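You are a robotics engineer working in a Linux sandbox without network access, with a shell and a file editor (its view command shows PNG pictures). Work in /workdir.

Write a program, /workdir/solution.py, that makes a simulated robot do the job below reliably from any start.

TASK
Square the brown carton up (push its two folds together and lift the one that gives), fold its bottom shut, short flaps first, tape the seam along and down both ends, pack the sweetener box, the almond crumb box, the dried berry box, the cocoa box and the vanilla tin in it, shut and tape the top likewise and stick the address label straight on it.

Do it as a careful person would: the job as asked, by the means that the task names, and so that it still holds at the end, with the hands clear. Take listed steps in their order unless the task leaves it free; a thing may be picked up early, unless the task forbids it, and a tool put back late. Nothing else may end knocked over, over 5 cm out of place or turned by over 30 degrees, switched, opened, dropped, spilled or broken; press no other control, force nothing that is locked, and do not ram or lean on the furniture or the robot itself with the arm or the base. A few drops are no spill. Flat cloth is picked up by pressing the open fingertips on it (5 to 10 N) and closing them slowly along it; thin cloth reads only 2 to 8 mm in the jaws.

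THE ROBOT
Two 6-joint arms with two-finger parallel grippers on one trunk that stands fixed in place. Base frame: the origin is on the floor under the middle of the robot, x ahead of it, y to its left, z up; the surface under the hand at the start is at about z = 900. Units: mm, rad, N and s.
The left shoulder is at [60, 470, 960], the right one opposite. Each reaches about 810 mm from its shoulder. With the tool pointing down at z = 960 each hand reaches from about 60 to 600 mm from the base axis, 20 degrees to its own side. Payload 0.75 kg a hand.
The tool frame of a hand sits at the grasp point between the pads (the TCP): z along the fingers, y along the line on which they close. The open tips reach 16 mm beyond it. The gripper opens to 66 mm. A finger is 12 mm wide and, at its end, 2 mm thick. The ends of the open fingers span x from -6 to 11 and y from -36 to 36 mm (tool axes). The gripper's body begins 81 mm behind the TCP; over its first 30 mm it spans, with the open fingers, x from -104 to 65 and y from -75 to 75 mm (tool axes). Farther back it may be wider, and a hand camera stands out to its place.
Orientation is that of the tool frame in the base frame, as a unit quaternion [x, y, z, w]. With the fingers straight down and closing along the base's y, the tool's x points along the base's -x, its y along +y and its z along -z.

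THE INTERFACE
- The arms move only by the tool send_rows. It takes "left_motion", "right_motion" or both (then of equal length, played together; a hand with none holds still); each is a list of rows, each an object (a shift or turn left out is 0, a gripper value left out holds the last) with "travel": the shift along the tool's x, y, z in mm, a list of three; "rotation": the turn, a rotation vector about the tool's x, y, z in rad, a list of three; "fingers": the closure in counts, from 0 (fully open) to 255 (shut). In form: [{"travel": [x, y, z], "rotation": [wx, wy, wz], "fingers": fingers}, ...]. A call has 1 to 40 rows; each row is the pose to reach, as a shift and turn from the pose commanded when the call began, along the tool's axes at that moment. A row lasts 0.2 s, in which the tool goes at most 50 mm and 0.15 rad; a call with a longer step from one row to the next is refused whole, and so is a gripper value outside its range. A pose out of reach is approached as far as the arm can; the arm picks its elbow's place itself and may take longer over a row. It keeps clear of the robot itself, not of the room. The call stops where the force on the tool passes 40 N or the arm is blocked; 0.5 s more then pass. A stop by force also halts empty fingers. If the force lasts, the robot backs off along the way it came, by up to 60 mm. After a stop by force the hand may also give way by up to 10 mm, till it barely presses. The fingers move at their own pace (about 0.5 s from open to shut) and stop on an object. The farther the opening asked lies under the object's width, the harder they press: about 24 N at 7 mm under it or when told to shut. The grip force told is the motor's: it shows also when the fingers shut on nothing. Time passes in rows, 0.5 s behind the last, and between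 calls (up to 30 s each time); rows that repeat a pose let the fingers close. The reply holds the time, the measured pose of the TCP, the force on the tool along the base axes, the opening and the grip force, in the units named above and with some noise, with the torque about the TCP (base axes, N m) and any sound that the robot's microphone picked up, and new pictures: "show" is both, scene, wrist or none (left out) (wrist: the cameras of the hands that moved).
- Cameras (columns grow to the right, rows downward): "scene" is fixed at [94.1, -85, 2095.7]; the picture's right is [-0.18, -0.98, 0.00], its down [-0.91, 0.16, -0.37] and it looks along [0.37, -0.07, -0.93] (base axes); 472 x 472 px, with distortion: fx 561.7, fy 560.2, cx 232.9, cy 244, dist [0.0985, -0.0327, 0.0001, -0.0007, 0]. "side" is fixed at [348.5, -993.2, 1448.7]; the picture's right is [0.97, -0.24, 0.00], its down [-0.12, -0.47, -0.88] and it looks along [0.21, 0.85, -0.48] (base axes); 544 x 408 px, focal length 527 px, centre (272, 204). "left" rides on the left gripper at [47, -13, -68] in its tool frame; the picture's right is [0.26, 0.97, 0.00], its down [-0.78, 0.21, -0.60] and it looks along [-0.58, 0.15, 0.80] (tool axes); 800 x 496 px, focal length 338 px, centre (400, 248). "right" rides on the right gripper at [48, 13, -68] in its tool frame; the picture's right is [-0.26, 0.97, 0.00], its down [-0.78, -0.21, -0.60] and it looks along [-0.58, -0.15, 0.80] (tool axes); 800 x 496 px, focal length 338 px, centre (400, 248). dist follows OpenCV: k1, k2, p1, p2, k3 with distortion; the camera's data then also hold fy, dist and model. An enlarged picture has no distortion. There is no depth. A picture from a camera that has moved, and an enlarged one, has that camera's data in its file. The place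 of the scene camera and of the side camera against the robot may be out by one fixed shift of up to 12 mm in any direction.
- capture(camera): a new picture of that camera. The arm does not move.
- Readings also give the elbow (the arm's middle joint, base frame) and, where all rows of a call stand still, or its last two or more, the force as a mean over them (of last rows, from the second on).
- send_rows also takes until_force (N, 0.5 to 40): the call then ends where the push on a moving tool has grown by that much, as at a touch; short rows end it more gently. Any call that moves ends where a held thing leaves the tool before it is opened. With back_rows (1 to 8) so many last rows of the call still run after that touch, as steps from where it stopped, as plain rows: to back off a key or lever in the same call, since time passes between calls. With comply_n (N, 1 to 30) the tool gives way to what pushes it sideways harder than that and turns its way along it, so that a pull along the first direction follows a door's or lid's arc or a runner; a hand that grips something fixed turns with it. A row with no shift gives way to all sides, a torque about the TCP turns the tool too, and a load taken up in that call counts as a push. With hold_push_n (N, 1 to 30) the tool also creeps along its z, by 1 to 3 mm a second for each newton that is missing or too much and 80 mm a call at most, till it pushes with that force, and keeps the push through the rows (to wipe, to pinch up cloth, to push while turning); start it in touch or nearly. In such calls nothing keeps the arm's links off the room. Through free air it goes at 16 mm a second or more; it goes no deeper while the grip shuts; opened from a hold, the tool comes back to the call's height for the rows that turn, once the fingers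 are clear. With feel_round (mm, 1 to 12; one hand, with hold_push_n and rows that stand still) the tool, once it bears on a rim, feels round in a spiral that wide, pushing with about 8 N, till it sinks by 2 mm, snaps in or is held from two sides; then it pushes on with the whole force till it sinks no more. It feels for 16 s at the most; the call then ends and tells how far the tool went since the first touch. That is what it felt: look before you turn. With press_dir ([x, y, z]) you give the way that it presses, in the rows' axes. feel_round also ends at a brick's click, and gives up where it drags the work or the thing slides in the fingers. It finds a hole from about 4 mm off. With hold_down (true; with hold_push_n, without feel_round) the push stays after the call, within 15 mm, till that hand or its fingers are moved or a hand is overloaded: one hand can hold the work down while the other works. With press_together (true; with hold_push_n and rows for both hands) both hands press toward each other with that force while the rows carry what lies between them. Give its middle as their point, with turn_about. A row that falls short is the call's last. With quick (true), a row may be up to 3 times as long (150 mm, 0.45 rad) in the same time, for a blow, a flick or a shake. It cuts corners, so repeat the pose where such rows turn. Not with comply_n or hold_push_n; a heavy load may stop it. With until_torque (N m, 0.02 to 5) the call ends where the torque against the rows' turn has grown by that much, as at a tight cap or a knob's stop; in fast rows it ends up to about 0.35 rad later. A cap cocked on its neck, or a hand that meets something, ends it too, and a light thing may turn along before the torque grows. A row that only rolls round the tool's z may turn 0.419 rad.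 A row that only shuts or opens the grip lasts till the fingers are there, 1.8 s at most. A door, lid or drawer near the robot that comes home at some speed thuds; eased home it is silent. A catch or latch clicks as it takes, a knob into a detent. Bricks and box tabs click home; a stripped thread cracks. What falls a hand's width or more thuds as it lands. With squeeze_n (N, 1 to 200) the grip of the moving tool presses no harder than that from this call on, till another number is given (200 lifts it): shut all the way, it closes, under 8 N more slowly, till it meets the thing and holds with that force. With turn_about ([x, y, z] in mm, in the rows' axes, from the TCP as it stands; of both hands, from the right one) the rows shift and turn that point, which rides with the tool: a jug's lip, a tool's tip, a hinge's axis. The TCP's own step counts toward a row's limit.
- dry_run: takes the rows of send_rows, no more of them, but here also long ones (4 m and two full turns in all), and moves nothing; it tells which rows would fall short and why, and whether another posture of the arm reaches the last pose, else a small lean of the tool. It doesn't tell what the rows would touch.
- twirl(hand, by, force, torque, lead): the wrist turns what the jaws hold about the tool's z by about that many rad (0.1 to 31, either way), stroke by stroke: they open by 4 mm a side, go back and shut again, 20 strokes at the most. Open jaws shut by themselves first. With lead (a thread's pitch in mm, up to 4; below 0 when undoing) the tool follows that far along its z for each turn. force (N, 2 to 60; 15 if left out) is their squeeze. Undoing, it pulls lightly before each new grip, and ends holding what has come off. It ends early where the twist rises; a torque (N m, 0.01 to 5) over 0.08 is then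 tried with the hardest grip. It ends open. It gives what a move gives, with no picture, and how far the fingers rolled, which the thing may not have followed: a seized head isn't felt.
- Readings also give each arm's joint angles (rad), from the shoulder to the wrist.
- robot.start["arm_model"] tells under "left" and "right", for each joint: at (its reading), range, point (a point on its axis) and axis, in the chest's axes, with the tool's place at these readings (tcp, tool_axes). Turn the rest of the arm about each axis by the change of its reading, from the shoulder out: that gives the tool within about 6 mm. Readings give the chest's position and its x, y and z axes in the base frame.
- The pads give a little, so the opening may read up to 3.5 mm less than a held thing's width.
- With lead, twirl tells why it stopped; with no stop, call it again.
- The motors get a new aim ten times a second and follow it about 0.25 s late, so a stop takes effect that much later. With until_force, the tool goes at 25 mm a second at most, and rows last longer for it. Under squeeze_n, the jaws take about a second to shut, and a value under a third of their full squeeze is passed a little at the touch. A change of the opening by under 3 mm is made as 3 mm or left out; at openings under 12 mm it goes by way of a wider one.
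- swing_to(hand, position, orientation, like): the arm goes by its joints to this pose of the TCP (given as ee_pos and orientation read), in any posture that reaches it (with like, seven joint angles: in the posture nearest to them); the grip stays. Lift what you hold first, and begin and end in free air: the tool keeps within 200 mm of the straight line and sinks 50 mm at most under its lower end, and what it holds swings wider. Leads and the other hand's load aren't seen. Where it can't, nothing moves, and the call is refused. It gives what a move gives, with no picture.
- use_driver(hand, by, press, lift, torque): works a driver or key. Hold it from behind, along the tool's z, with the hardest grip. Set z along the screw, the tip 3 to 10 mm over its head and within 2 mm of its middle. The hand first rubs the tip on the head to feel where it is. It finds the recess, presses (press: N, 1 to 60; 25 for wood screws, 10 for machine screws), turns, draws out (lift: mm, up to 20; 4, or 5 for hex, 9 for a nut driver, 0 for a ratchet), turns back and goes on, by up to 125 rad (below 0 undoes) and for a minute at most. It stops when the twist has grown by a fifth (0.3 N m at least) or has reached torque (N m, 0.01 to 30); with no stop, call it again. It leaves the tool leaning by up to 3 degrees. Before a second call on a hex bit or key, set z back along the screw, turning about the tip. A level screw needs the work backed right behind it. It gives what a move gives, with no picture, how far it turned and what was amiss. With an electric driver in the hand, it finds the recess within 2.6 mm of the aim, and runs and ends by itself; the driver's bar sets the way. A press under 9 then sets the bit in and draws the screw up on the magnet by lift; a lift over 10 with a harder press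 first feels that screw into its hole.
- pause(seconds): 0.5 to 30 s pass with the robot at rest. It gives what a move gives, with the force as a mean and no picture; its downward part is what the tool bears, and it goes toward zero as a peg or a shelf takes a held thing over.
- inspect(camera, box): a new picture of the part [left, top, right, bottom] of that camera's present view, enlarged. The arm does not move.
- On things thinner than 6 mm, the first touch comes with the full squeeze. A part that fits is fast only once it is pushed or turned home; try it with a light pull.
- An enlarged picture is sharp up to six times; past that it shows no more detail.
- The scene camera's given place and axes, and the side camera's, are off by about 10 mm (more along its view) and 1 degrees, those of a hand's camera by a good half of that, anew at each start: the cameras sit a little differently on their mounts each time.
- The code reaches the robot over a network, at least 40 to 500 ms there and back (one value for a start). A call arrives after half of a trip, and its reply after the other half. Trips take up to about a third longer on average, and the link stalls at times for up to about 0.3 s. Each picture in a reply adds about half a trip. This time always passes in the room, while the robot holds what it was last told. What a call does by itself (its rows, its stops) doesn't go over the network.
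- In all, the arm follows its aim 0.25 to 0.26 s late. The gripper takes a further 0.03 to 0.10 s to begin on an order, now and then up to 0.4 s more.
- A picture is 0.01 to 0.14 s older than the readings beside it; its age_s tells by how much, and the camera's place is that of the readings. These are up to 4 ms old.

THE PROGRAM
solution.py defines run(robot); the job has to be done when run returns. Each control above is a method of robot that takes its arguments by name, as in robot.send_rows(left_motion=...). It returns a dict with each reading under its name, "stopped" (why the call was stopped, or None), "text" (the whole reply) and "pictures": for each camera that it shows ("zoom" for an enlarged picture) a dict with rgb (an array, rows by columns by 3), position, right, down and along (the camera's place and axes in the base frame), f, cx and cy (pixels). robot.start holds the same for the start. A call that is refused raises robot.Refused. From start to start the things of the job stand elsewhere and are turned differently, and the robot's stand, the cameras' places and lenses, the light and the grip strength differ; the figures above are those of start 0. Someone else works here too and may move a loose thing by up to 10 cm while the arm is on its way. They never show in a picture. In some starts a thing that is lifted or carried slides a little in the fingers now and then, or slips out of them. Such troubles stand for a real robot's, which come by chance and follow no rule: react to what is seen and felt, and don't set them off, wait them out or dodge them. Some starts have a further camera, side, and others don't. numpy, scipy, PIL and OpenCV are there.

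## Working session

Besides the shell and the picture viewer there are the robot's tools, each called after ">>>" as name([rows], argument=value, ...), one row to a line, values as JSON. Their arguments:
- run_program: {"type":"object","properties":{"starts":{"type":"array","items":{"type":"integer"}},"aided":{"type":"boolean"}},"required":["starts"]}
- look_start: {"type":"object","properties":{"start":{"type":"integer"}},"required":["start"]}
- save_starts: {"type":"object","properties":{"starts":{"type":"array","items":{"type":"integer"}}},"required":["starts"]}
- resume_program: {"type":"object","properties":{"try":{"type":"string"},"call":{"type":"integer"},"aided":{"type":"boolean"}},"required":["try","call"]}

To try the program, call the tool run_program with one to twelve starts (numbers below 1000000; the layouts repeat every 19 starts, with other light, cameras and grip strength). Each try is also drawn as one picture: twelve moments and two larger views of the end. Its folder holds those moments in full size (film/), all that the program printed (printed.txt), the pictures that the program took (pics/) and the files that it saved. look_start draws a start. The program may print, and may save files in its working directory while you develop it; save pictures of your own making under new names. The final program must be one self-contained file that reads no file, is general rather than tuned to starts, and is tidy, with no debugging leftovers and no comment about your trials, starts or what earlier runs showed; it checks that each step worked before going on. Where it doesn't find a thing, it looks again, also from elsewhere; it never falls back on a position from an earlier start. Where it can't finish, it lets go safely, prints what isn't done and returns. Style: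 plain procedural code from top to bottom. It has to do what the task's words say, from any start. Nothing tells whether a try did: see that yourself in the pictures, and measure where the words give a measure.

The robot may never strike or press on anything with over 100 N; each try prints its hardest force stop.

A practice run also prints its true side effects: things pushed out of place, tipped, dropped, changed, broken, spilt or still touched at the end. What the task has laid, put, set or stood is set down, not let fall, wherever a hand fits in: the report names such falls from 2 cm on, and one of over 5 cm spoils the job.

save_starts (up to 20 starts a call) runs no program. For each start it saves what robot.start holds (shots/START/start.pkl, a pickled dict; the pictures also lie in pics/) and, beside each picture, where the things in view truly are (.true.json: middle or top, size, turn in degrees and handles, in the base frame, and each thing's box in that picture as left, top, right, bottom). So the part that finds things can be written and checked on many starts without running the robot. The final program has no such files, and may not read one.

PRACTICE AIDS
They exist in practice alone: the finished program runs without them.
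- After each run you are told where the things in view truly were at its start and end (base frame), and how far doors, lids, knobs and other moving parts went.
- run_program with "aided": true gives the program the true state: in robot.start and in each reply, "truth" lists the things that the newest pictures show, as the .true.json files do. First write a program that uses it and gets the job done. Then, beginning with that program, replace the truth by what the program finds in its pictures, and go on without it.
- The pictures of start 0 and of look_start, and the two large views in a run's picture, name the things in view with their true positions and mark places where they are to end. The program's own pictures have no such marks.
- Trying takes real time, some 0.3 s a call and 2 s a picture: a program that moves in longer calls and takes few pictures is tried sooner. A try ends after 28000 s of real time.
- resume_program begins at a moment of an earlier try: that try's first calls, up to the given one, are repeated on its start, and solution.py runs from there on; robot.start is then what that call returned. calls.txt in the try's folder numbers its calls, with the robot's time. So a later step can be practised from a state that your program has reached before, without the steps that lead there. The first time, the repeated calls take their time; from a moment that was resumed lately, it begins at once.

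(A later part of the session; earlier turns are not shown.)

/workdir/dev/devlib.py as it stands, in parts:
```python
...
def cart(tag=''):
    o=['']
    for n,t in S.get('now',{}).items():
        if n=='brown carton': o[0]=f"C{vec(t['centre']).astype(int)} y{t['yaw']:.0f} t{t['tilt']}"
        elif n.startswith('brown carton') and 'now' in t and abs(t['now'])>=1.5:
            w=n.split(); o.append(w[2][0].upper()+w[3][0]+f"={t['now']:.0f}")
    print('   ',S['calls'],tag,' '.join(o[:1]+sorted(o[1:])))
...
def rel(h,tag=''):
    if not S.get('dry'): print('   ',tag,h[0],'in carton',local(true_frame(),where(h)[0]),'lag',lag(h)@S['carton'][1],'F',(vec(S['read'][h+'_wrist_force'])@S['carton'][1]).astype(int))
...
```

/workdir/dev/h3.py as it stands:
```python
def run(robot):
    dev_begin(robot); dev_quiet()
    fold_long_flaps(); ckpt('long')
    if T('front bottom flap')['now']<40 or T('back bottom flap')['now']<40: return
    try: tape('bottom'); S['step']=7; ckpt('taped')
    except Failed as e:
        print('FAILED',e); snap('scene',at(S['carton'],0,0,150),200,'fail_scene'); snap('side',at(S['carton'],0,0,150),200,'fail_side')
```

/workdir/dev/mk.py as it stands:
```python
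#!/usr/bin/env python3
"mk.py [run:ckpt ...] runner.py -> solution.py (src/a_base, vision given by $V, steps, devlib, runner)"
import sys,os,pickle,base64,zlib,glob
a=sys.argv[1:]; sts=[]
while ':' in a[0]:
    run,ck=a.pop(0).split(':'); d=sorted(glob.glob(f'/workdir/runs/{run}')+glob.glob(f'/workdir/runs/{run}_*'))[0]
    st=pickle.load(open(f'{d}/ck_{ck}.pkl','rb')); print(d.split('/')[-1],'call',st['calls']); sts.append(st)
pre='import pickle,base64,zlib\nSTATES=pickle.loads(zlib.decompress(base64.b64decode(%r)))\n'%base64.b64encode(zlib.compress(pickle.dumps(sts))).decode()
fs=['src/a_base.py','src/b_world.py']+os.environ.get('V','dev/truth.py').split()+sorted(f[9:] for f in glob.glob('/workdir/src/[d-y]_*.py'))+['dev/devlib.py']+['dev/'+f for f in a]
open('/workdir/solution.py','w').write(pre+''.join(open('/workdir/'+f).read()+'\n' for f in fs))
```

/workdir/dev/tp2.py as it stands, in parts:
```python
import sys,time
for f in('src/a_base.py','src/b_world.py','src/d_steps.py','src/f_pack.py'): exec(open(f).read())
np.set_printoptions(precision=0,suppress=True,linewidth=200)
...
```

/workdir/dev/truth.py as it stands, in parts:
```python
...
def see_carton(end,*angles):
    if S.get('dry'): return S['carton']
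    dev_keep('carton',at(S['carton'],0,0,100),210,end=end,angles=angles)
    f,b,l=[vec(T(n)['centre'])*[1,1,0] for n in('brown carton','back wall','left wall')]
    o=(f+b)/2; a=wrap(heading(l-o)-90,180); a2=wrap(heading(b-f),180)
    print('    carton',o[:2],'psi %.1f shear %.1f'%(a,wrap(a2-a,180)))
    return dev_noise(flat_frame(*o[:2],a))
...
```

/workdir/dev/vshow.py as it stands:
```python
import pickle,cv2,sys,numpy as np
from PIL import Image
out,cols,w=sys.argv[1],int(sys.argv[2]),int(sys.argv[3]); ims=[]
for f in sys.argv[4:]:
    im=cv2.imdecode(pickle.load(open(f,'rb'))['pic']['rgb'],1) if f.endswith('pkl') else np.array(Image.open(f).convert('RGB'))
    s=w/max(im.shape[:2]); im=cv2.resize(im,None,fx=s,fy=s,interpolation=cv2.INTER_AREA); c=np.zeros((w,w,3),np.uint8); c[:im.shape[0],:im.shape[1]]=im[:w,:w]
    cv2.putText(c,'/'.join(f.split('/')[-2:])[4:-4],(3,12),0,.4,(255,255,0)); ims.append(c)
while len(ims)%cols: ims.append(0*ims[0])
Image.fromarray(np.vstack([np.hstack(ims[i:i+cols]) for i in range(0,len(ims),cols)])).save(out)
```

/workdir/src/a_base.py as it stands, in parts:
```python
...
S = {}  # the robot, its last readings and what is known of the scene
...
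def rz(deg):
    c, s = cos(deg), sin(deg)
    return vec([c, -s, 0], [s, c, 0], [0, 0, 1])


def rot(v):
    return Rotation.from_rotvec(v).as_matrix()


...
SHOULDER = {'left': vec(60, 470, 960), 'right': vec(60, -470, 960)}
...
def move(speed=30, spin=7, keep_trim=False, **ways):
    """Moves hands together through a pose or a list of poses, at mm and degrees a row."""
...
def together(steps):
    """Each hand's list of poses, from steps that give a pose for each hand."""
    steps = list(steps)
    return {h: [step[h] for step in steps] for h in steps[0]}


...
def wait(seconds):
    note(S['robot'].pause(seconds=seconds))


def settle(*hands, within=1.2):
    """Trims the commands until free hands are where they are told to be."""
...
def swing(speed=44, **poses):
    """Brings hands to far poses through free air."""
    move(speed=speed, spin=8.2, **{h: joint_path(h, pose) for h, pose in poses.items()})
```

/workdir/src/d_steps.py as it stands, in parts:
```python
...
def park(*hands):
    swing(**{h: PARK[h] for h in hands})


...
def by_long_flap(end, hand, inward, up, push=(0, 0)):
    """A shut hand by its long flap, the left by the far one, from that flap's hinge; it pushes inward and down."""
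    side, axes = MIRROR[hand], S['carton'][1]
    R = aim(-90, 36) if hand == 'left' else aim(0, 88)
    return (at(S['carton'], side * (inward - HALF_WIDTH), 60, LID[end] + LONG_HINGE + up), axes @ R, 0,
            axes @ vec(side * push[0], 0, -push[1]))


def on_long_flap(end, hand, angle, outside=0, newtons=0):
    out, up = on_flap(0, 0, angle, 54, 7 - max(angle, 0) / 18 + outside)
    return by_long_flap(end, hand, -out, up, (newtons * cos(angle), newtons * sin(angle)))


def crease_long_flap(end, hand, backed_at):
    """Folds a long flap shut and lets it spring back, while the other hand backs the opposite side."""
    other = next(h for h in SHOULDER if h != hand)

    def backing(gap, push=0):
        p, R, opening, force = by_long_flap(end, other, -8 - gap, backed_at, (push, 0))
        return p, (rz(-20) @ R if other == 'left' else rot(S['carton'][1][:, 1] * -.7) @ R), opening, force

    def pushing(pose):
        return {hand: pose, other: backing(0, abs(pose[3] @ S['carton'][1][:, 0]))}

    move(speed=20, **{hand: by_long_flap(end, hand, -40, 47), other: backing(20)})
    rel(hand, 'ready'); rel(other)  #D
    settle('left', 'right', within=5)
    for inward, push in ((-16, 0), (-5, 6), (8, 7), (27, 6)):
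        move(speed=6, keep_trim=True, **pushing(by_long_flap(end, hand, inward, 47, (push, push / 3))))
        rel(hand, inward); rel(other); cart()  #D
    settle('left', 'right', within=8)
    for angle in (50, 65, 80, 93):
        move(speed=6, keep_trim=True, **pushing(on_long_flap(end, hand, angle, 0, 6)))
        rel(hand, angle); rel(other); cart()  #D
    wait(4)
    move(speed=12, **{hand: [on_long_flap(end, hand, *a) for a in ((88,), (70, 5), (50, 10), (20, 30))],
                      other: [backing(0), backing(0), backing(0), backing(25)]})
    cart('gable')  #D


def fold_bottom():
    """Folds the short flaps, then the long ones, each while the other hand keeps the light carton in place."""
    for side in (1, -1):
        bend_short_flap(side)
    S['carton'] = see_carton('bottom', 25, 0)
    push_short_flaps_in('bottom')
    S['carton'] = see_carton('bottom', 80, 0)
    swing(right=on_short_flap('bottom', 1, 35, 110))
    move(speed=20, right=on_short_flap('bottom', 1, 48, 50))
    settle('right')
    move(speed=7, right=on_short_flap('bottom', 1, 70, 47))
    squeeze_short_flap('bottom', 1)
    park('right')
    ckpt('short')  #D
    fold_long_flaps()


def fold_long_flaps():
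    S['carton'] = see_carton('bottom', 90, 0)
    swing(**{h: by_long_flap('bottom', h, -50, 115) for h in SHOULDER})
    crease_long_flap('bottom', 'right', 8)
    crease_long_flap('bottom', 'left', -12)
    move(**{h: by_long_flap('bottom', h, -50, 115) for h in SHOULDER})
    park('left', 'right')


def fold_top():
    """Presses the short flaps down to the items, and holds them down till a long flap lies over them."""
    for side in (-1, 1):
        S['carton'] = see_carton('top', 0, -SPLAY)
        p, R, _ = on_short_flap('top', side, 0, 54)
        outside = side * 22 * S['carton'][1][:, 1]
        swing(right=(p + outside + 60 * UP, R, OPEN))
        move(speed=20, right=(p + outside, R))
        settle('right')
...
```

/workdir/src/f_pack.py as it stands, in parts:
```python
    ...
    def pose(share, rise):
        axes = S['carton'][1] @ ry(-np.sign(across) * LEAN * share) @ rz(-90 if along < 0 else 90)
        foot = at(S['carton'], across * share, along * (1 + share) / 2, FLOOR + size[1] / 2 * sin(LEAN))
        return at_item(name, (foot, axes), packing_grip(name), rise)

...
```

```bash
cd /workdir; cat runs/070_start15/log.txt | sed -E 's/ (Lb|Rb|Lw|Rw|Bt|Ft)=[-0-9]+//g' | cut -c1-150
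```

```text
    carton [ 382. -238.] psi 45.0 shear -0.5
    ready r in carton [-116.4   63.2  223.7] lag [-0.9  1.8  7.2] F [6 0 5]
     l in carton [100.8  60.7 184.2] lag [0.4 1.7 6.7] F [-1  0  3]
    -16 r in carton [-87.4  61.2 216.9] lag [ 0.1 -1.7  0.4] F [-8  0 -7]
     l in carton [ 89.3  55.9 176.8] lag [ 4.9 -1.6 -0.7] F [ 7 17 -6]
    141  C[ 327 -292 1021] y-43 t90 Bb=-8 Bw=92
    -5 r in carton [-72.7  62.9 215.5] lag [ 5.1 -2.  -1. ] F [-10   0  -5]
     l in carton [ 72.2  54.1 177.2] lag [-10.8   1.9  -0.3] F [5 2 0]
    142  C[ 331 -290 1022] y-41 t90 Bb=7 Bw=93 Fb=13
    8 r in carton [-60.9  61.9 216.2] lag [ 5.2 -2.1 -0.3] F [-14   0  -3]
     l in carton [ 71.7  54.  177.2] lag [-10.    1.1  -0.3] F [6 3 1]
    143  C[ 332 -289 1021] y-41 t90 Bb=8 Bw=93 Fb=23
    27 r in carton [-40.6  59.9 217.2] lag [ 5.4 -2.   0.7] F [-11   1  -2]
     l in carton [ 72.2  53.3 177.3] lag [-10.6   1.6  -0.2] F [7 9 1]
    144  C[ 331 -289 1021] y-41 t90 Bb=7 Bw=93 Fb=41
    50 r in carton [-54.3  68.2 206.3] lag [ 3.2 -2.1 -1.1] F [-10   0  -2]
     l in carton [ 73.1  54.9 175. ] lag [14.  -2.5 -2.5] F [ 4  9 -5]
    148  C[ 354 -278 1021] y-40 t90 Bb=7 Bw=93 Fb=37
    65 r in carton [-62.3  72.  194.9] lag [ 0.8 -1.8 -0.5] F [-3  0  9]
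     l in carton [ 72.6  54.6 175.5] lag [28.2 -6.  -2. ] F [ 2  0 -1]
    149  C[ 366 -269 1021] y-40 t90 Bb=9 Bw=93 Fb=37
    80 r in carton [-69.5  80.6 184.1] lag [-4.4 -5.5  2.7] F [-9 -1 15]
     l in carton [ 72.5  54.5 175.5] lag [36.8 -8.1 -2. ] F [ 1 -4  0]
    150  C[ 384 -268 1022] y-36 t90 Bb=7 Bw=93 Fb=39 Lt=3
    93 r in carton [-77.7  91.  172.2] lag [-6.2 -7.9  3.7] F [-10  -1  16]
     l in carton [ 73.8  55.9 176. ] lag [ 47.3 -10.5  -1.5] F [ 2 -3  0]
    151  C[ 400 -266 1024] y-34 t91 Bb=7 Bw=93 Fb=24 Lt=3
    153 gable C[ 389 -277 1021] y-32 t90 Bb=2 Bw=93 Fb=20
    ready l in carton [ 92.8  56.9 219.8] lag [16.  -2.1  3.3] F [ 5 17 -8]
     r in carton [-132.   112.3  164.3] lag [ 0.5 -0.4  6.8] F [ 4 -2  3]
    -16 l in carton [ 74.7  57.9 215.4] lag [ 3.3 -1.7 -1.1] F [2 3 0]
     r in carton [-91.1 113.5 155.4] lag [ 0.4 -0.3 -2.1] F [-4  0 -3]
    156  C[ 386 -290 1021] y-27 t90 Bb=2 Bw=93 Fb=20
    -5 l in carton [ 70.7  60.3 205.3] lag [-36.    9.1 -11.2] F [2 2 1]
     r in carton [-36.7 114.2 159.8] lag [5.1 1.  2.3] F [-4  0 -5]
    157  C[ 380 -315 1021] y-15 t90 Bb=2 Bw=93 Fb=20
    8 l in carton [ 71.2  64.3 205.5] lag [-39.9  10.9 -11. ] F [-2 -5  4]
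     r in carton [-18.3 113.3 160.8] lag [6.6 0.9 3.3] F [-4  0 -3]
    158  C[ 381 -325 1021] y-11 t90 Bb=2 Bw=92 Fb=20
    27 l in carton [ 71.4  67.6 207.4] lag [-34.2  10.3  -9.1] F [-1 -4  4]
     r in carton [ -4.7 112.8 161.2] lag [6.8 0.5 3.7] F [-3  0 -3]
    159  C[ 383 -334 1021] y-8 t90 Bb=2 Bw=93 Fb=20
    50 l in carton [ 71.9  64.6 186.3] lag [-21.9   7.6 -21.1] F [ 6  8 -2]
     r in carton [ -3.  112.6 161.6] lag [6.8 0.  4.1] F [ 1  0 -1]
    160  C[ 383 -335 1021] y-8 t90 Bb=2 Bw=93 Fb=20
    65 l in carton [ 72.8  62.  173. ] lag [-12.7   4.5 -22.4] F [-1 -3  5]
     r in carton [ -1.3 115.2 159.8] lag [4.7 0.6 2.3] F [-3 -1 -2]
    161  C[ 384 -337 1021] y-8 t90 Bb=2 Bw=93 Fb=20
    80 l in carton [ 74.1  59.4 154.8] lag [ -4.8   3.3 -26.6] F [4 7 0]
     r in carton [ -1.2 114.8 160. ] lag [4.9 0.4 2.5] F [4 0 2]
    162  C[ 384 -337 1021] y-8 t90 Bb=2 Bw=93 Fb=20
    93 l in carton [ 76.2  57.6 138.9] lag [ -0.8   3.1 -29.6] F [ 8 18 -5]
     r in carton [ -2.4 114.7 159. ] lag [ 4.1 -0.5  1.5] F [ 0 -1  1]
    163  C[ 384 -337 1021] y-8 t90 Bb=2 Bw=93 Fb=20
    165 gable C[ 384 -337 1021] y-8 t90 Bb=2 Bw=93 Fb=20
CKPT long 167 t 357.8
```

```bash
cd /workdir; python3 - <<'E'
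p='src/d_steps.py'; s=open(p).read()
a=s.index("def crease_long_flap("); b=s.index("def fold_bottom():")
s=s[:a]+'''def crease_long_flap(end, hand, backed_at):
    """Folds a long flap shut and lets it spring back, while the other hand backs the opposite side."""
    other = next(h for h in SHOULDER if h != hand)

    def backing(gap, push=0):
        p, R, opening, force = by_long_flap(end, other, -6 - gap, backed_at, (push, 0))
        return p, (rz(-20) @ R if other == 'left' else rot(S['carton'][1][:, 1] * -.7) @ R), opening, force

    def pushing(pose):
        return {hand: pose, other: backing(0, 0.75 * abs(pose[3] @ S['carton'][1][:, 0]))}

    swing(**{h: by_long_flap(end, h, -50, 115) for h in SHOULDER})
    move(speed=20, **{hand: by_long_flap(end, hand, -40, 47), other: backing(20)})
    settle('left', 'right', within=5)
    move(speed=6, keep_trim=True, **together(pushing(by_long_flap(end, hand, inward, 47, (push, push / 3)))
                                             for inward, push in ((-16, 0), (-5, 5), (8, 6), (27, 5.5))))
    rel(hand, 'broken'); rel(other); cart()  #D
    move(speed=6, keep_trim=True, **together(pushing(on_long_flap(end, hand, angle, 0, 6)) for angle in (50, 65, 80, 93)))
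    rel(hand, 'shut'); rel(other); cart()  #D
    wait(4)
    move(speed=12, **{hand: [on_long_flap(end, hand, *a) for a in ((88,), (70, 5), (50, 10), (20, 30))],
                      other: [backing(0), backing(0), backing(0), backing(25)]})
    cart('gable')  #D
    move(**{h: by_long_flap(end, h, -50, 115) for h in SHOULDER})
    park('left', 'right')


'''+s[b:]
a=s.index("def fold_long_flaps():"); b=s.index("def fold_top():")
s=s[:a]+'''def fold_long_flaps():
    S['carton'] = see_carton('bottom', 90, 0)
    crease_long_flap('bottom', 'right', 8)
    S['carton'] = see_carton('bottom', 90, 0)
    crease_long_flap('bottom', 'left', -12)


'''+s[b:]
open(p,'w').write(s)
E
python3 dev/mk.py 065_start15:short h3.py
cat > dev/lg.sh <<'E'
#!/bin/bash
# lg.sh run [from-pattern [to-pattern]]
f=$(ls -d /workdir/runs/$1*/log.txt | head -1)
sed -n "/${2:-.}/,/${3:-NOSUCH}/p" $f | sed -E "s/ (${X:-Lb|Rb|Lw|Rw|Bt|Ft|Lt|Rt})=[-0-9]+//g; s/np.float64//g; s/  +/ /g; s/\[ /[/g; s/\. / /g; s/\.\]/]/g" | cut -c1-170
E
chmod +x dev/lg.sh
```

```text
065_start15 call 136
```

>>> resume_program(try="065_start15", call=136, aided=true)

```text
start 15: the program ran to its end; ended at 441 s after 72 calls; force stops 0; side effects: parcel back bottom is still touched; parcel gun is still touched; parcel front bottom is still touched; picture: runs/071_start15/film.png
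truly, at the start (base frame, mm): brown carton middle [474.0, -295.0, 902.0], turned -90.0 degrees; sweetener box middle [560.0, 20.0, 932.0], turned -90.0 degrees; brown carton inside top [432.0, -295.0, 976.0], turned -90.0 degrees; almond crumb box middle [560.0, -60.0, 932.0], turned -90.0 degrees; dried berry box middle [385.0, 75.0, 931.0], turned -90.0 degrees; cocoa box middle [385.0, 165.0, 931.0], turned -90.0 degrees; vanilla tin middle [400.0, -20.0, 934.0], turned -90.0 degrees; address label middle [521.0, 150.0, 989.0], turned -90.0 degrees; brown carton left bottom flap middle [393.0, -262.0, 908.0], turned to 0.0 degrees (shut 90.0, open 0.0); beater middle [656.0, 659.0, 1045.0], turned 1.0 degrees; brown carton front bottom flap middle [389.0, -295.0, 902.0], turned to 0.0 degrees (shut 90.0, open 0.0); brown carton left wall middle [474.0, -262.0, 908.0], turned to 2.0 degrees (shut 90.0, open 0.0); brown carton back bottom flap middle [389.0, -440.0, 911.0], turned to 0.0 degrees (shut 90.0, open 0.0); brown carton right bottom flap middle [393.0, -473.0, 904.0], turned to -0.0 degrees (shut 90.0, open 0.0); brown carton left top flap middle [556.0, -262.0, 908.0], turned to 0.0 degrees (shut 90.0, open 0.0); steel mixing bowl middle [723.0, 554.0, 973.0], turned -90.0 degrees
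truly, at the end (base frame, mm): brown carton middle [324.0, -293.0, 1021.0], turned -48.0 degrees; sweetener box middle [561.0, 22.0, 932.0], turned -90.0 degrees; brown carton inside top [378.0, -243.0, 1063.0], turned -48.0 degrees; almond crumb box middle [562.0, -58.0, 932.0], turned -90.0 degrees; dried berry box middle [386.0, 76.0, 931.0], turned -90.0 degrees; cocoa box middle [385.0, 166.0, 931.0], turned -90.0 degrees; vanilla tin middle [404.0, -13.0, 934.0], turned -93.0 degrees; address label middle [521.0, 152.0, 989.0], turned -90.0 degrees; brown carton left bottom flap middle [331.0, -190.0, 1062.0], turned to 95.1 degrees (shut 90.0, open 0.0); brown carton back bottom flap middle [406.0, -217.0, 1069.0], turned to 90.6 degrees (shut 90.0, open 0.0); brown carton left wall middle [306.0, -163.0, 1021.0], turned to 90.2 degrees (shut 90.0, open 0.0); red tape gun middle [400.0, -319.0, 1223.0], turned -101.0 degrees; brown carton front bottom flap middle [351.0, -268.0, 1072.0], turned to 86.7 degrees (shut 90.0, open 0.0); brown carton back wall middle [433.0, -192.0, 1021.0], turned to 89.8 degrees (shut 90.0, open 0.0); brown carton right bottom flap middle [425.0, -294.0, 1063.0], turned to 94.3 degrees (shut 90.0, open 0.0); brown carton left top flap middle [306.0, -163.0, 940.0], turned to -0.8 degrees (shut 90.0, open 0.0)
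truly, parts that move: brown carton left bottom flap turns from 90 (shut) to 0 (open) degrees: 0 at the start, 0 to 95.1 on the way, 95.1 at the end; brown carton front bottom flap turns from 90 (shut) to 0 (open) degrees: 0 at the start, 0 to 90.4 on the way, 86.7 at the end; brown carton left wall turns from 90 (shut) to 0 (open) degrees: 2 at the start, 2 to 90.6 on the way, 90.2 at the end; brown carton back bottom flap turns from 90 (shut) to 0 (open) degrees: 0 at the start, -7.8 to 90.6 on the way, 90.6 at the end; brown carton right bottom flap turns from 90 (shut) to 0 (open) degrees: -0 at the start, -0 to 94.3 on the way, 94.3 at the end; brown carton left top flap turns from 90 (shut) to 0 (open) degrees: 0 at the start, -0.9 to 0 on the way, -0.8 at the end; brown carton front top flap turns from 90 (shut) to 0 (open) degrees: 0.1 at the start, -0.7 to 2.8 on the way, 2 at the end; brown carton right wall turns from 90 (shut) to 0 (open) degrees: 89.2 at the start, 87.3 to 90.5 on the way, 90.5 at the end
FAILED the tape gun slipped
```

```bash
cd /workdir; dev/lg.sh 071; ls runs/071_start15/*.png
```

```text
 carton [382 -238] psi 45.0 shear -0.5
 broken r in carton [-58 62.7 217.4] lag [2.7 -1.9 0.9] F [-14 0 -4]
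 l in carton [71.7 54.8 176.9] lag [5.7 -2 -0.6] F [10 15 0]
 141 C[341 -281 1021] y-42 t90 Bb=10 Bw=93 Fb=26
 shut r in carton [-30.5 61.5 172.5] lag [1.4 -1.5 4 ] F [4 0 17]
 l in carton [75.2 54.5 176.1] lag [7.3 -3.2 -1.4] F [1 3 0]
 142 C[340 -283 1021] y-42 t90 Bb=6 Bw=92 Fb=90
 144 gable C[339 -288 1021] y-40 t90 Bb=2 Bw=93 Fb=52
 carton [389.5 -233.5] psi 49.5 shear -2.4
 broken l in carton [45.4 63.4 219.4] lag [3.1 -2.5 2.9] F [14 11 0]
 r in carton [-81.4 81.5 158.3] lag [1.9 -0.1 0.8] F [-6 0 -1]
 151 C[360 -290 1021] y-33 t87 Bb=31 Bw=93 Fb=52
 shut l in carton [13.8 77.4 179.8] lag [-5 3.1 11.3] F [6 9 8]
 r in carton [-79.9 78.8 158.5] lag [1.3 -1 1 ] F [0 -2 -2]
 152 C[357 -297 1021] y-37 t90 Bb=90 Bw=89 Fb=52
 154 gable C[357 -297 1021] y-37 t90 Bb=52 Bw=90 Fb=52
CKPT long 156 t 361.0
166 gun r [426 -669 906] lag [-0.8 0 -1.6] rot 0.3 F [-2 0 1] w 22.1
 red tape gun [469.0, -639.0, 929.0] 1.0 0 [[376.0, -659.0, 929.0]]
167 lifted r [427 -667 1055] lag [0.5 2.7 -2.6] rot 0.8 F [1 0 -10] w 21.9
 red tape gun [469.0, -642.0, 1073.0] 2.0 3 [[376.0, -662.0, 1079.0]]
CKPT gunbottom 167 t 378.6
 carton [401.5 -237.5] psi 53.0 shear 0.2
171 hover r [640 -420 1155] lag [0.1 0.9 12.7] rot 1.5 F [-20 6 -10] w 21.8
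 true roller [43.4 -142.1 131.4] read [44.4 -145.6 150.3] yaw 117.0 tilt 107
180 seam l [351 -191 1080] lag [4.7 4.1 6.3] rot 1.8 F [1 -3 23] w 32.3
 180 C[357 -297 1021] y-37 t90 Bb=90 Bw=90 Fb=90
CKPT hoverbottom 180 t 405.8
 roll (-128.5, 135.0, 48) lag [-2.3 -2.1 -0.8] w 21.8
 true roller [-29 -123.7 125.1] read [-27 -126.2 143.2] yaw 127.0 tilt 103
 carton moved [-0.2 -1.6] turn 0.3
 181 C[357 -297 1021] y-37 t90 Bb=91 Bw=90 Fb=90
 roll (-120.5, 135.0, 48, array([0., 0])) lag [-0.4 -8 -1.9] w 21.8
 true roller [-32 -124 119.7] read [-31.4 -123.5 142.1] yaw 128.0 tilt 103
 carton moved [-0.2 -1.6] turn 0.0
 183 C[357 -297 1021] y-37 t90 Bb=91 Bw=90 Fb=90
 roll (-120.5, 135.0, 48, array([1.5, 0 ])) lag [-3.3 -4.8 0.4] w 21.9
 true roller [-38.2 -120.2 123.7] read [-34 -116.5 151.4] yaw 131.0 tilt 102
 carton moved [-2.2 0.1] turn -0.8
 184 C[353 -297 1021] y-38 t90 Bb=91 Bw=90 Fb=90
 roll (-120.5, 135.0, 48, array([3., 0])) lag [-4.9 -2 1.8] w 21.9
 true roller [-46.1 -116.1 127.3] read [-35.5 -110.3 160 ] yaw 134.0 tilt 102
 carton moved [-6.7 3.6] turn -3.8
 185 C[345 -296 1021] y-41 t90 Bb=91 Bw=90 Fb=90
 roll (-120.5, 135.0, 48, array([4.5, 0 ])) lag [-6.3 -0.5 1.7] w 22.2
 true roller [-55.5 -115.1 126.1] read [-37.1 -105.5 167.2] yaw 139.0 tilt 101
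 carton moved [-7.3 4.3] turn -3.8
 186 C[344 -296 1021] y-41 t90 Bb=91 Bw=90 Fb=89
 roll (-120.5, 135.0, 48, array([6., 0])) lag [-7.7 1.6 2.5] w 22.6
 true roller [-64.5 -112.8 129.7] read [-38.8 -100.5 175.6] yaw 144.0 tilt 102
 carton moved [-8 4.4] turn -4.6
 187 C[343 -296 1021] y-42 t90 Bb=91 Bw=90 Fb=88
 roll (-120.5, 135.0, 48, array([7.5, 0 ])) lag [-9.3 5 2.2] w 22.6
 true roller [-71.7 -106.5 135.5] read [-41 -94.5 183 ] yaw 148.0 tilt 102
 carton moved [-11.1 7.7] turn -6.1
 188 C[337 -295 1021] y-44 t90 Bb=91 Bw=90 Fb=88
 roll (-120.5, 135.0, 48, array([9., 0])) lag [-10.2 9.5 2.5] w 22.6
 true roller [-78.4 -100.1 142.1] read [-42.6 -87.7 191 ] yaw 151.0 tilt 102
 carton moved [-15.6 11.9] turn -9.1
 189 C[328 -293 1021] y-46 t90 Bb=91 Bw=90 Fb=87
 no rip
 roll (-120.5, 153.0, 48, array([6.3, 0 ])) lag [-4 12.6 3.4] w 22.2
 true roller [-67.2 -101.3 149.3] read [-29.3 -89.1 197 ] yaw 149.0 tilt 101
 carton moved [-15.9 12.3] turn -9.3
 190 C[327 -293 1021] y-47 t90 Bb=91 Bw=90 Fb=87
 roll (-120.5, 169.0, 48, array([6.3, 0 ])) lag [-5.3 10.7 0.3] w 22.2
 true roller [-61.6 -101 164.2] read [-25.1 -91.3 211 ] yaw 147.0 tilt 102
 carton moved [-15.9 12.3] turn -9.3
 191 C[327 -293 1021] y-47 t90 Bb=91 Bw=90 Fb=87
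 roll (-106.5, 195.0, 40) lag [-2.9 -0.9 -1 ] w 22.1
 true roller [-67.4 -123.4 162.7] read [-27.6 -102.5 202 ] yaw 147.0 tilt 96
 carton moved [-15.9 12.3] turn -9.3
 192 C[327 -293 1021] y-47 t90 Bb=91 Bw=90 Fb=87
 roll (-100.5, 195.0, 6) lag [-0.4 -1.8 2 ] w 21.8
 true roller [-72.9 -125 188.5] read [-43.9 -98.9 198 ] yaw -121.0 tilt 81
 carton moved [-15.9 12.3] turn -9.3
 194 C[327 -293 1021] y-47 t90 Bb=91 Bw=90 Fb=87
 roll (-100.5, 183.0, 6, array([0., -0])) lag [-1.4 -1.1 2.9] w 21.8
 true roller [-74.1 -125.4 178.6] read [-44.9 -98.1 186.9] yaw -121.0 tilt 79
 carton moved [-15.9 12.3] turn -9.3
 195 C[327 -293 1021] y-47 t90 Bb=91 Bw=90 Fb=87
 roll (-100.5, 183.0, 6, array([0 , -1.5])) lag [-2.4 -1.4 -2.2] w 21.8
 true roller [-74.3 -129.3 172.5] read [-45.8 -102.3 180.7] yaw -120.0 tilt 79
 carton moved [-15.9 12.3] turn -9.3
 196 C[327 -293 1021] y-47 t90 Bb=91 Bw=90 Fb=87
 roll (-100.5, 183.0, 6, array([0., -3])) lag [-3.8 -2.1 -4.8] w 21.8
 true roller [-76.4 -133.9 169.7] read [-47.3 -106.8 177 ] yaw -113.0 tilt 78
 carton moved [-15.9 12.3] turn -9.3
 197 C[327 -293 1021] y-47 t90 Bb=91 Bw=90 Fb=87
 roll (-100.5, 183.0, 6, array([0 , -4.5])) lag [-6.3 -1.2 -7.3] w 21.8
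 true roller [-78.2 -137.2 167.2] read [-49.7 -109.8 173.6] yaw -110.0 tilt 78
 carton moved [-15.9 12.3] turn -9.3
 198 C[327 -293 1021] y-47 t90 Bb=91 Bw=90 Fb=87
 roll (-100.5, 183.0, 6, array([0., -6])) lag [-6.2 -3 -10.5] w 21.8
 true roller [-79.4 -142.6 164.6] read [-49.6 -115.4 169.5] yaw -104.0 tilt 77
 carton moved [-15.9 12.3] turn -9.3
 199 C[327 -293 1021] y-47 t90 Bb=91 Bw=90 Fb=87
 roll (-100.5, 183.0, 6, array([0 , -7.5])) lag [-8.1 -1.7 -13.2] w 21.8
 true roller [-80.3 -144.7 161.2] read [-51.5 -118 166.1] yaw -102.0 tilt 77
 carton moved [-15.9 12.3] turn -9.3
 200 C[327 -293 1021] y-47 t90 Bb=91 Bw=90 Fb=87
 roll (-100.5, 183.0, 6, array([0., -9])) lag [-8.6 0 -15.3] w 21.8
 true roller [-81.6 -148.9 158.7] read [-52 -120.2 163.3] yaw -100.0 tilt 76
 carton moved [-15.9 12.3] turn -9.3
 201 C[327 -293 1021] y-47 t90 Bb=91 Bw=90 Fb=87
 no rip
 roll (-70, 183.0, 0, array([0 , -6.3])) lag [-8.8 -0.7 -10.6] w 21.8
 true roller [-82 -107.5 169 ] read [-52.2 -78.8 171.2] yaw -88.0 tilt 76
 carton moved [-15.9 12.3] turn -9.3
 203 C[327 -293 1021] y-47 t90 Bb=91 Bw=90 Fb=87
 roll (-40, 183.0, 0, array([0 , -6.3])) lag [-12.8 -17.9 -8.7] w 21.8
 true roller [-84.6 -97.5 171.6] read [-56.3 -66 173 ] yaw -80.0 tilt 76
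 carton moved [-15.9 12.3] turn -9.3
 204 C[327 -293 1021] y-47 t90 Bb=91 Bw=90 Fb=87
 roll (-10, 183.0, 0, array([0 , -6.3])) lag [-14.8 -26 -7.1] w 22.9
 true roller [-94.6 -87.8 176.9] read [-58.2 -44.1 174.6] yaw -78.0 tilt 72
 carton moved [-18.2 13.7] turn -10.3
 205 C[324 -293 1021] y-47 t90 Bb=91 Bw=90 Fb=87
 roll (15, 183.0, 0, array([0 , -6.3])) lag [-8.9 -9 -5.2] w 20.5
 true roller [-106.3 -23.1 180.8] read [-52.4 -2.1 176.6] yaw -102.0 tilt 69
 carton moved [-18.2 13.7] turn -10.3
 206 C[324 -293 1021] y-48 t90 Bb=91 Bw=90 Fb=87
FAILED the tape gun slipped
runs/071_start15/bottom_a.png
runs/071_start15/fail_scene.png
runs/071_start15/fail_side.png
runs/071_start15/film.png
```

```bash
cd /workdir; ls -d runs/04[3-9]* runs/05*; for r in 044 046 049; do echo == $r; grep -v "^truly" runs/${r}_*/printed.txt | cut -c1-170 | grep -B3 -A2 -E "HEARD|rip" | head -42; done
```

```text
runs/043_start16
runs/044_start16
runs/045_start16
runs/046_start16
runs/047_start16
runs/048_start16
runs/049_start16
runs/050_start16
runs/051_start16
runs/052_start16
runs/053_start0
runs/053_start1
runs/053_start6
runs/053_start7
runs/054_start0
runs/054_start1
runs/054_start7
runs/055_start0
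runs/055_start1
runs/055_start6
runs/056_start14
runs/056_start16
runs/056_start18
runs/057_start15
runs/058_start0
runs/058_start1
runs/058_start15
runs/058_start7
runs/059_start15
== 044
188  r p [ 420.9 -334.1 1292.3] e [ 1.3 -1.3 -2.5] [-0.4  0.4 -0.1] F [6. 0. 0.] w 21.7
     C[ 308 -260 1021] y-69 t90 Bb=90 Bw=91.8 Fb=83.9 Lb=91.1 Lt=-0.9 Lw=88.2 Rb=89.7
     gun [424.0, -356.0, 1237.0] -6.0 93 [[411.0, -339.0, 1330.0]]
  SOUND heard rip
t: 597.9
left_ee_pos: [341.4, -147.2, 1084.0]
--
left_wrist_force: [0.6, -1.2, 10.1]
left_mean force: [0.59, -1.5, 9.67]
left_wrist_torque: [0.04, -0.18, 0.01]
left_grip_width: 65.9
left_finger_force: 0.0
left_joint angles: [1.122, 0.572, 0.0, 0.949, 0.122, 0.641, -0.162]
--
right_wrist_force: [4.9, 0.0, 11.0]
right_mean force: [4.55, -0.07, 10.77]
right_wrist_torque: [0.09, 0.34, 0.07]
right_grip_width: 21.7
right_finger_force: 28.6
right_joint angles: [0.372, -0.274, 0.0, 1.306, -0.019, 1.293, 0.031]
--
right joints allow a turn about the tool's z of: [2.967, -2.967]
chest position: [-0.3, -0.0, 960.0]
chest axes: [[1.0, 0.0, 0.0002], [0.0, 1.0, -0.0001], [-0.0002, 0.0001, 1.0]]
heard: rip
189  r p [ 414.7 -335.5 1282.2] e [-4.9 -2.7 12.4] [ 0.5 -2.1 -0.4] F [ 5.  0. 11.] w 21.7
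     C[ 308 -260 1021] y-69 t90 Bb=90.3 Bw=91.8 Fb=90.4 Lb=91.1 Lt=-0.8 Lw=88.2 Rb=90.2
     gun [420.0, -356.0, 1226.0] 5.0 96 [[404.0, -341.0, 1319.0]]
  SOUND heard rip, rip
{'stopped': None, 't': 602.1, 'left_ee_pos': [341.4, -147.2, 1084.0], 'left_orientation': [0.507, 0.721, -0.266, 0.391], 'left_wrist_force': [0.2, -2.2, 9.5], 'left_wrist
191  r p [ 398.7 -280.8 1282.2] e [-0.3 -4.4 12.4] [ 0.4 -2.1 -0.7] F [-2. -5. -2.] w 21.7
== 046
    K [ 378.5 -235.5] 19.2
  SOUND heard rip
201 30 r p [ 384.3 -235.3 1282.1] e [-3.  -3.4  9.3] [ 0.8 -1.2 -0.4] F [ 4.  5. 11.] w 21.7
  SOUND heard rip
202 50 r p [ 380.7 -218.3 1282.3] e [-0.  -5.3  9.5] [ 0.3 -1.4 -0.6] F [-2. -6. -4.] w 21.7
  SOUND heard rip
203 70 r p [ 373.8 -199.3 1282.3] e [-0.3 -5.1  9.5] [ 0.5 -1.3 -0.4] F [-3. -6. -4.] w 21.7
  SOUND heard rip
204 90 r p [ 367.  -181.4 1282. ] e [-0.6 -6.1  9.2] [ 0.4 -1.6 -0.4] F [-2. -7. -3.] w 21.7
205 100 r p [ 364.  -170.6 1282.1] e [-0.3 -4.8  9.3] [ 0.3 -1.4 -0.5] F [-4. -8. -4.] w 21.7
CKPT edge 205
  SOUND heard rip, rip
207 (100, 8, 20) r p [ 384.5 -227.4 1258.9] e [-3.  -1.1  8. ] [ 0.8 -0.8 -0.6] F [4. 4. 9.] w 21.7
208 (100, 8, 35) r p [ 400.6 -265.5 1225.8] e [-1.8 -0.4  5.3] [ 0.7 -0.3 -0.6] F [6. 3. 5.] w 21.7
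== 049
230 -110 r p [ 463.4 -449.6 1208.3] e [  2.9 -11.2  -0.7] [-0.8 -0.  -0.8] F [ 9. -8.  2.] w 21.7
      tau r [-3.3  1.8 -1.6 -1.2 -2.4 -0.5]
     C[ 308 -268 1022] y-67 t90 Bb=90.3 Bw=91.8 Fb=90.2 Ft=1.4 Lb=90.9 Lt=-0.8 Lw=88.2
  SOUND heard rip
231 -100 r p [ 461.9 -444.7 1207.5] e [  4.7 -15.8  -1.5] [-1.3 -0.5 -1.5] F [11. -8.  1.] w 22.0
      tau r [-3.5  2.1 -1.7 -1.5 -2.7 -0.6]
--
231  l p [ 340.  -123.2 1053.2] e [1.8 1.4 1.4] [-0.2  0.1  0.3] F [-8. 15. -2.] w 65.9
     gun [457.0, -444.0, 1152.0] 102.0 94 [[458.0, -460.0, 1245.0]]
233 -15 r p [ 460.6 -442.8 1217.6] e [  3.4 -13.9  -1.4] [-1.4 -0.2 -1.2] F [ -6.  -4. -12.] w 22.3
  SOUND heard rip
234 -5 r p [ 460.  -442.8 1227.7] e [  2.8 -13.9  -1.3] [-1.5 -0.2 -1.2] F [ -7.  -4. -12.] w 22.3
     C[ 309 -271 1022] y-67 t90 Bb=90.2 Bw=91.8 Fb=90.1 Lb=90.9 Lt=-0.8 Lw=88.2
```

```bash
cd /workdir; ls runs/06[345]*/*roller*.pkl runs/071*/*roller*.pkl; python3 dev/vshow.py pics/m.png 4 420 $(ls runs/06[45]*/*_roller.pkl runs/071*/*_roller.pkl | tail -7) $(ls runs/06[45]*/*_rollerwrist.pkl runs/071*/*_rollerwrist.pkl | tail -4)
```

```text
runs/063_start0/v_175_roller.pkl
runs/063_start0/v_176_rollerwrist.pkl
runs/063_start10/v_168_roller.pkl
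runs/063_start10/v_169_rollerwrist.pkl
runs/064_start0/v_191_roller.pkl
runs/064_start0/v_192_rollerwrist.pkl
runs/064_start1/v_152_roller.pkl
runs/064_start1/v_153_rollerwrist.pkl
runs/064_start10/v_173_roller.pkl
runs/064_start10/v_174_rollerwrist.pkl
runs/064_start15/v_167_roller.pkl
runs/064_start15/v_168_rollerwrist.pkl
runs/065_start0/v_175_roller.pkl
runs/065_start0/v_176_rollerwrist.pkl
runs/065_start10/v_175_roller.pkl
runs/065_start10/v_176_rollerwrist.pkl
runs/065_start15/v_171_roller.pkl
runs/065_start15/v_172_rollerwrist.pkl
runs/065_start6/v_178_roller.pkl
runs/065_start6/v_179_rollerwrist.pkl
runs/065_start7/v_197_roller.pkl
runs/065_start7/v_198_rollerwrist.pkl
runs/071_start15/v_175_roller.pkl
runs/071_start15/v_176_rollerwrist.pkl
```

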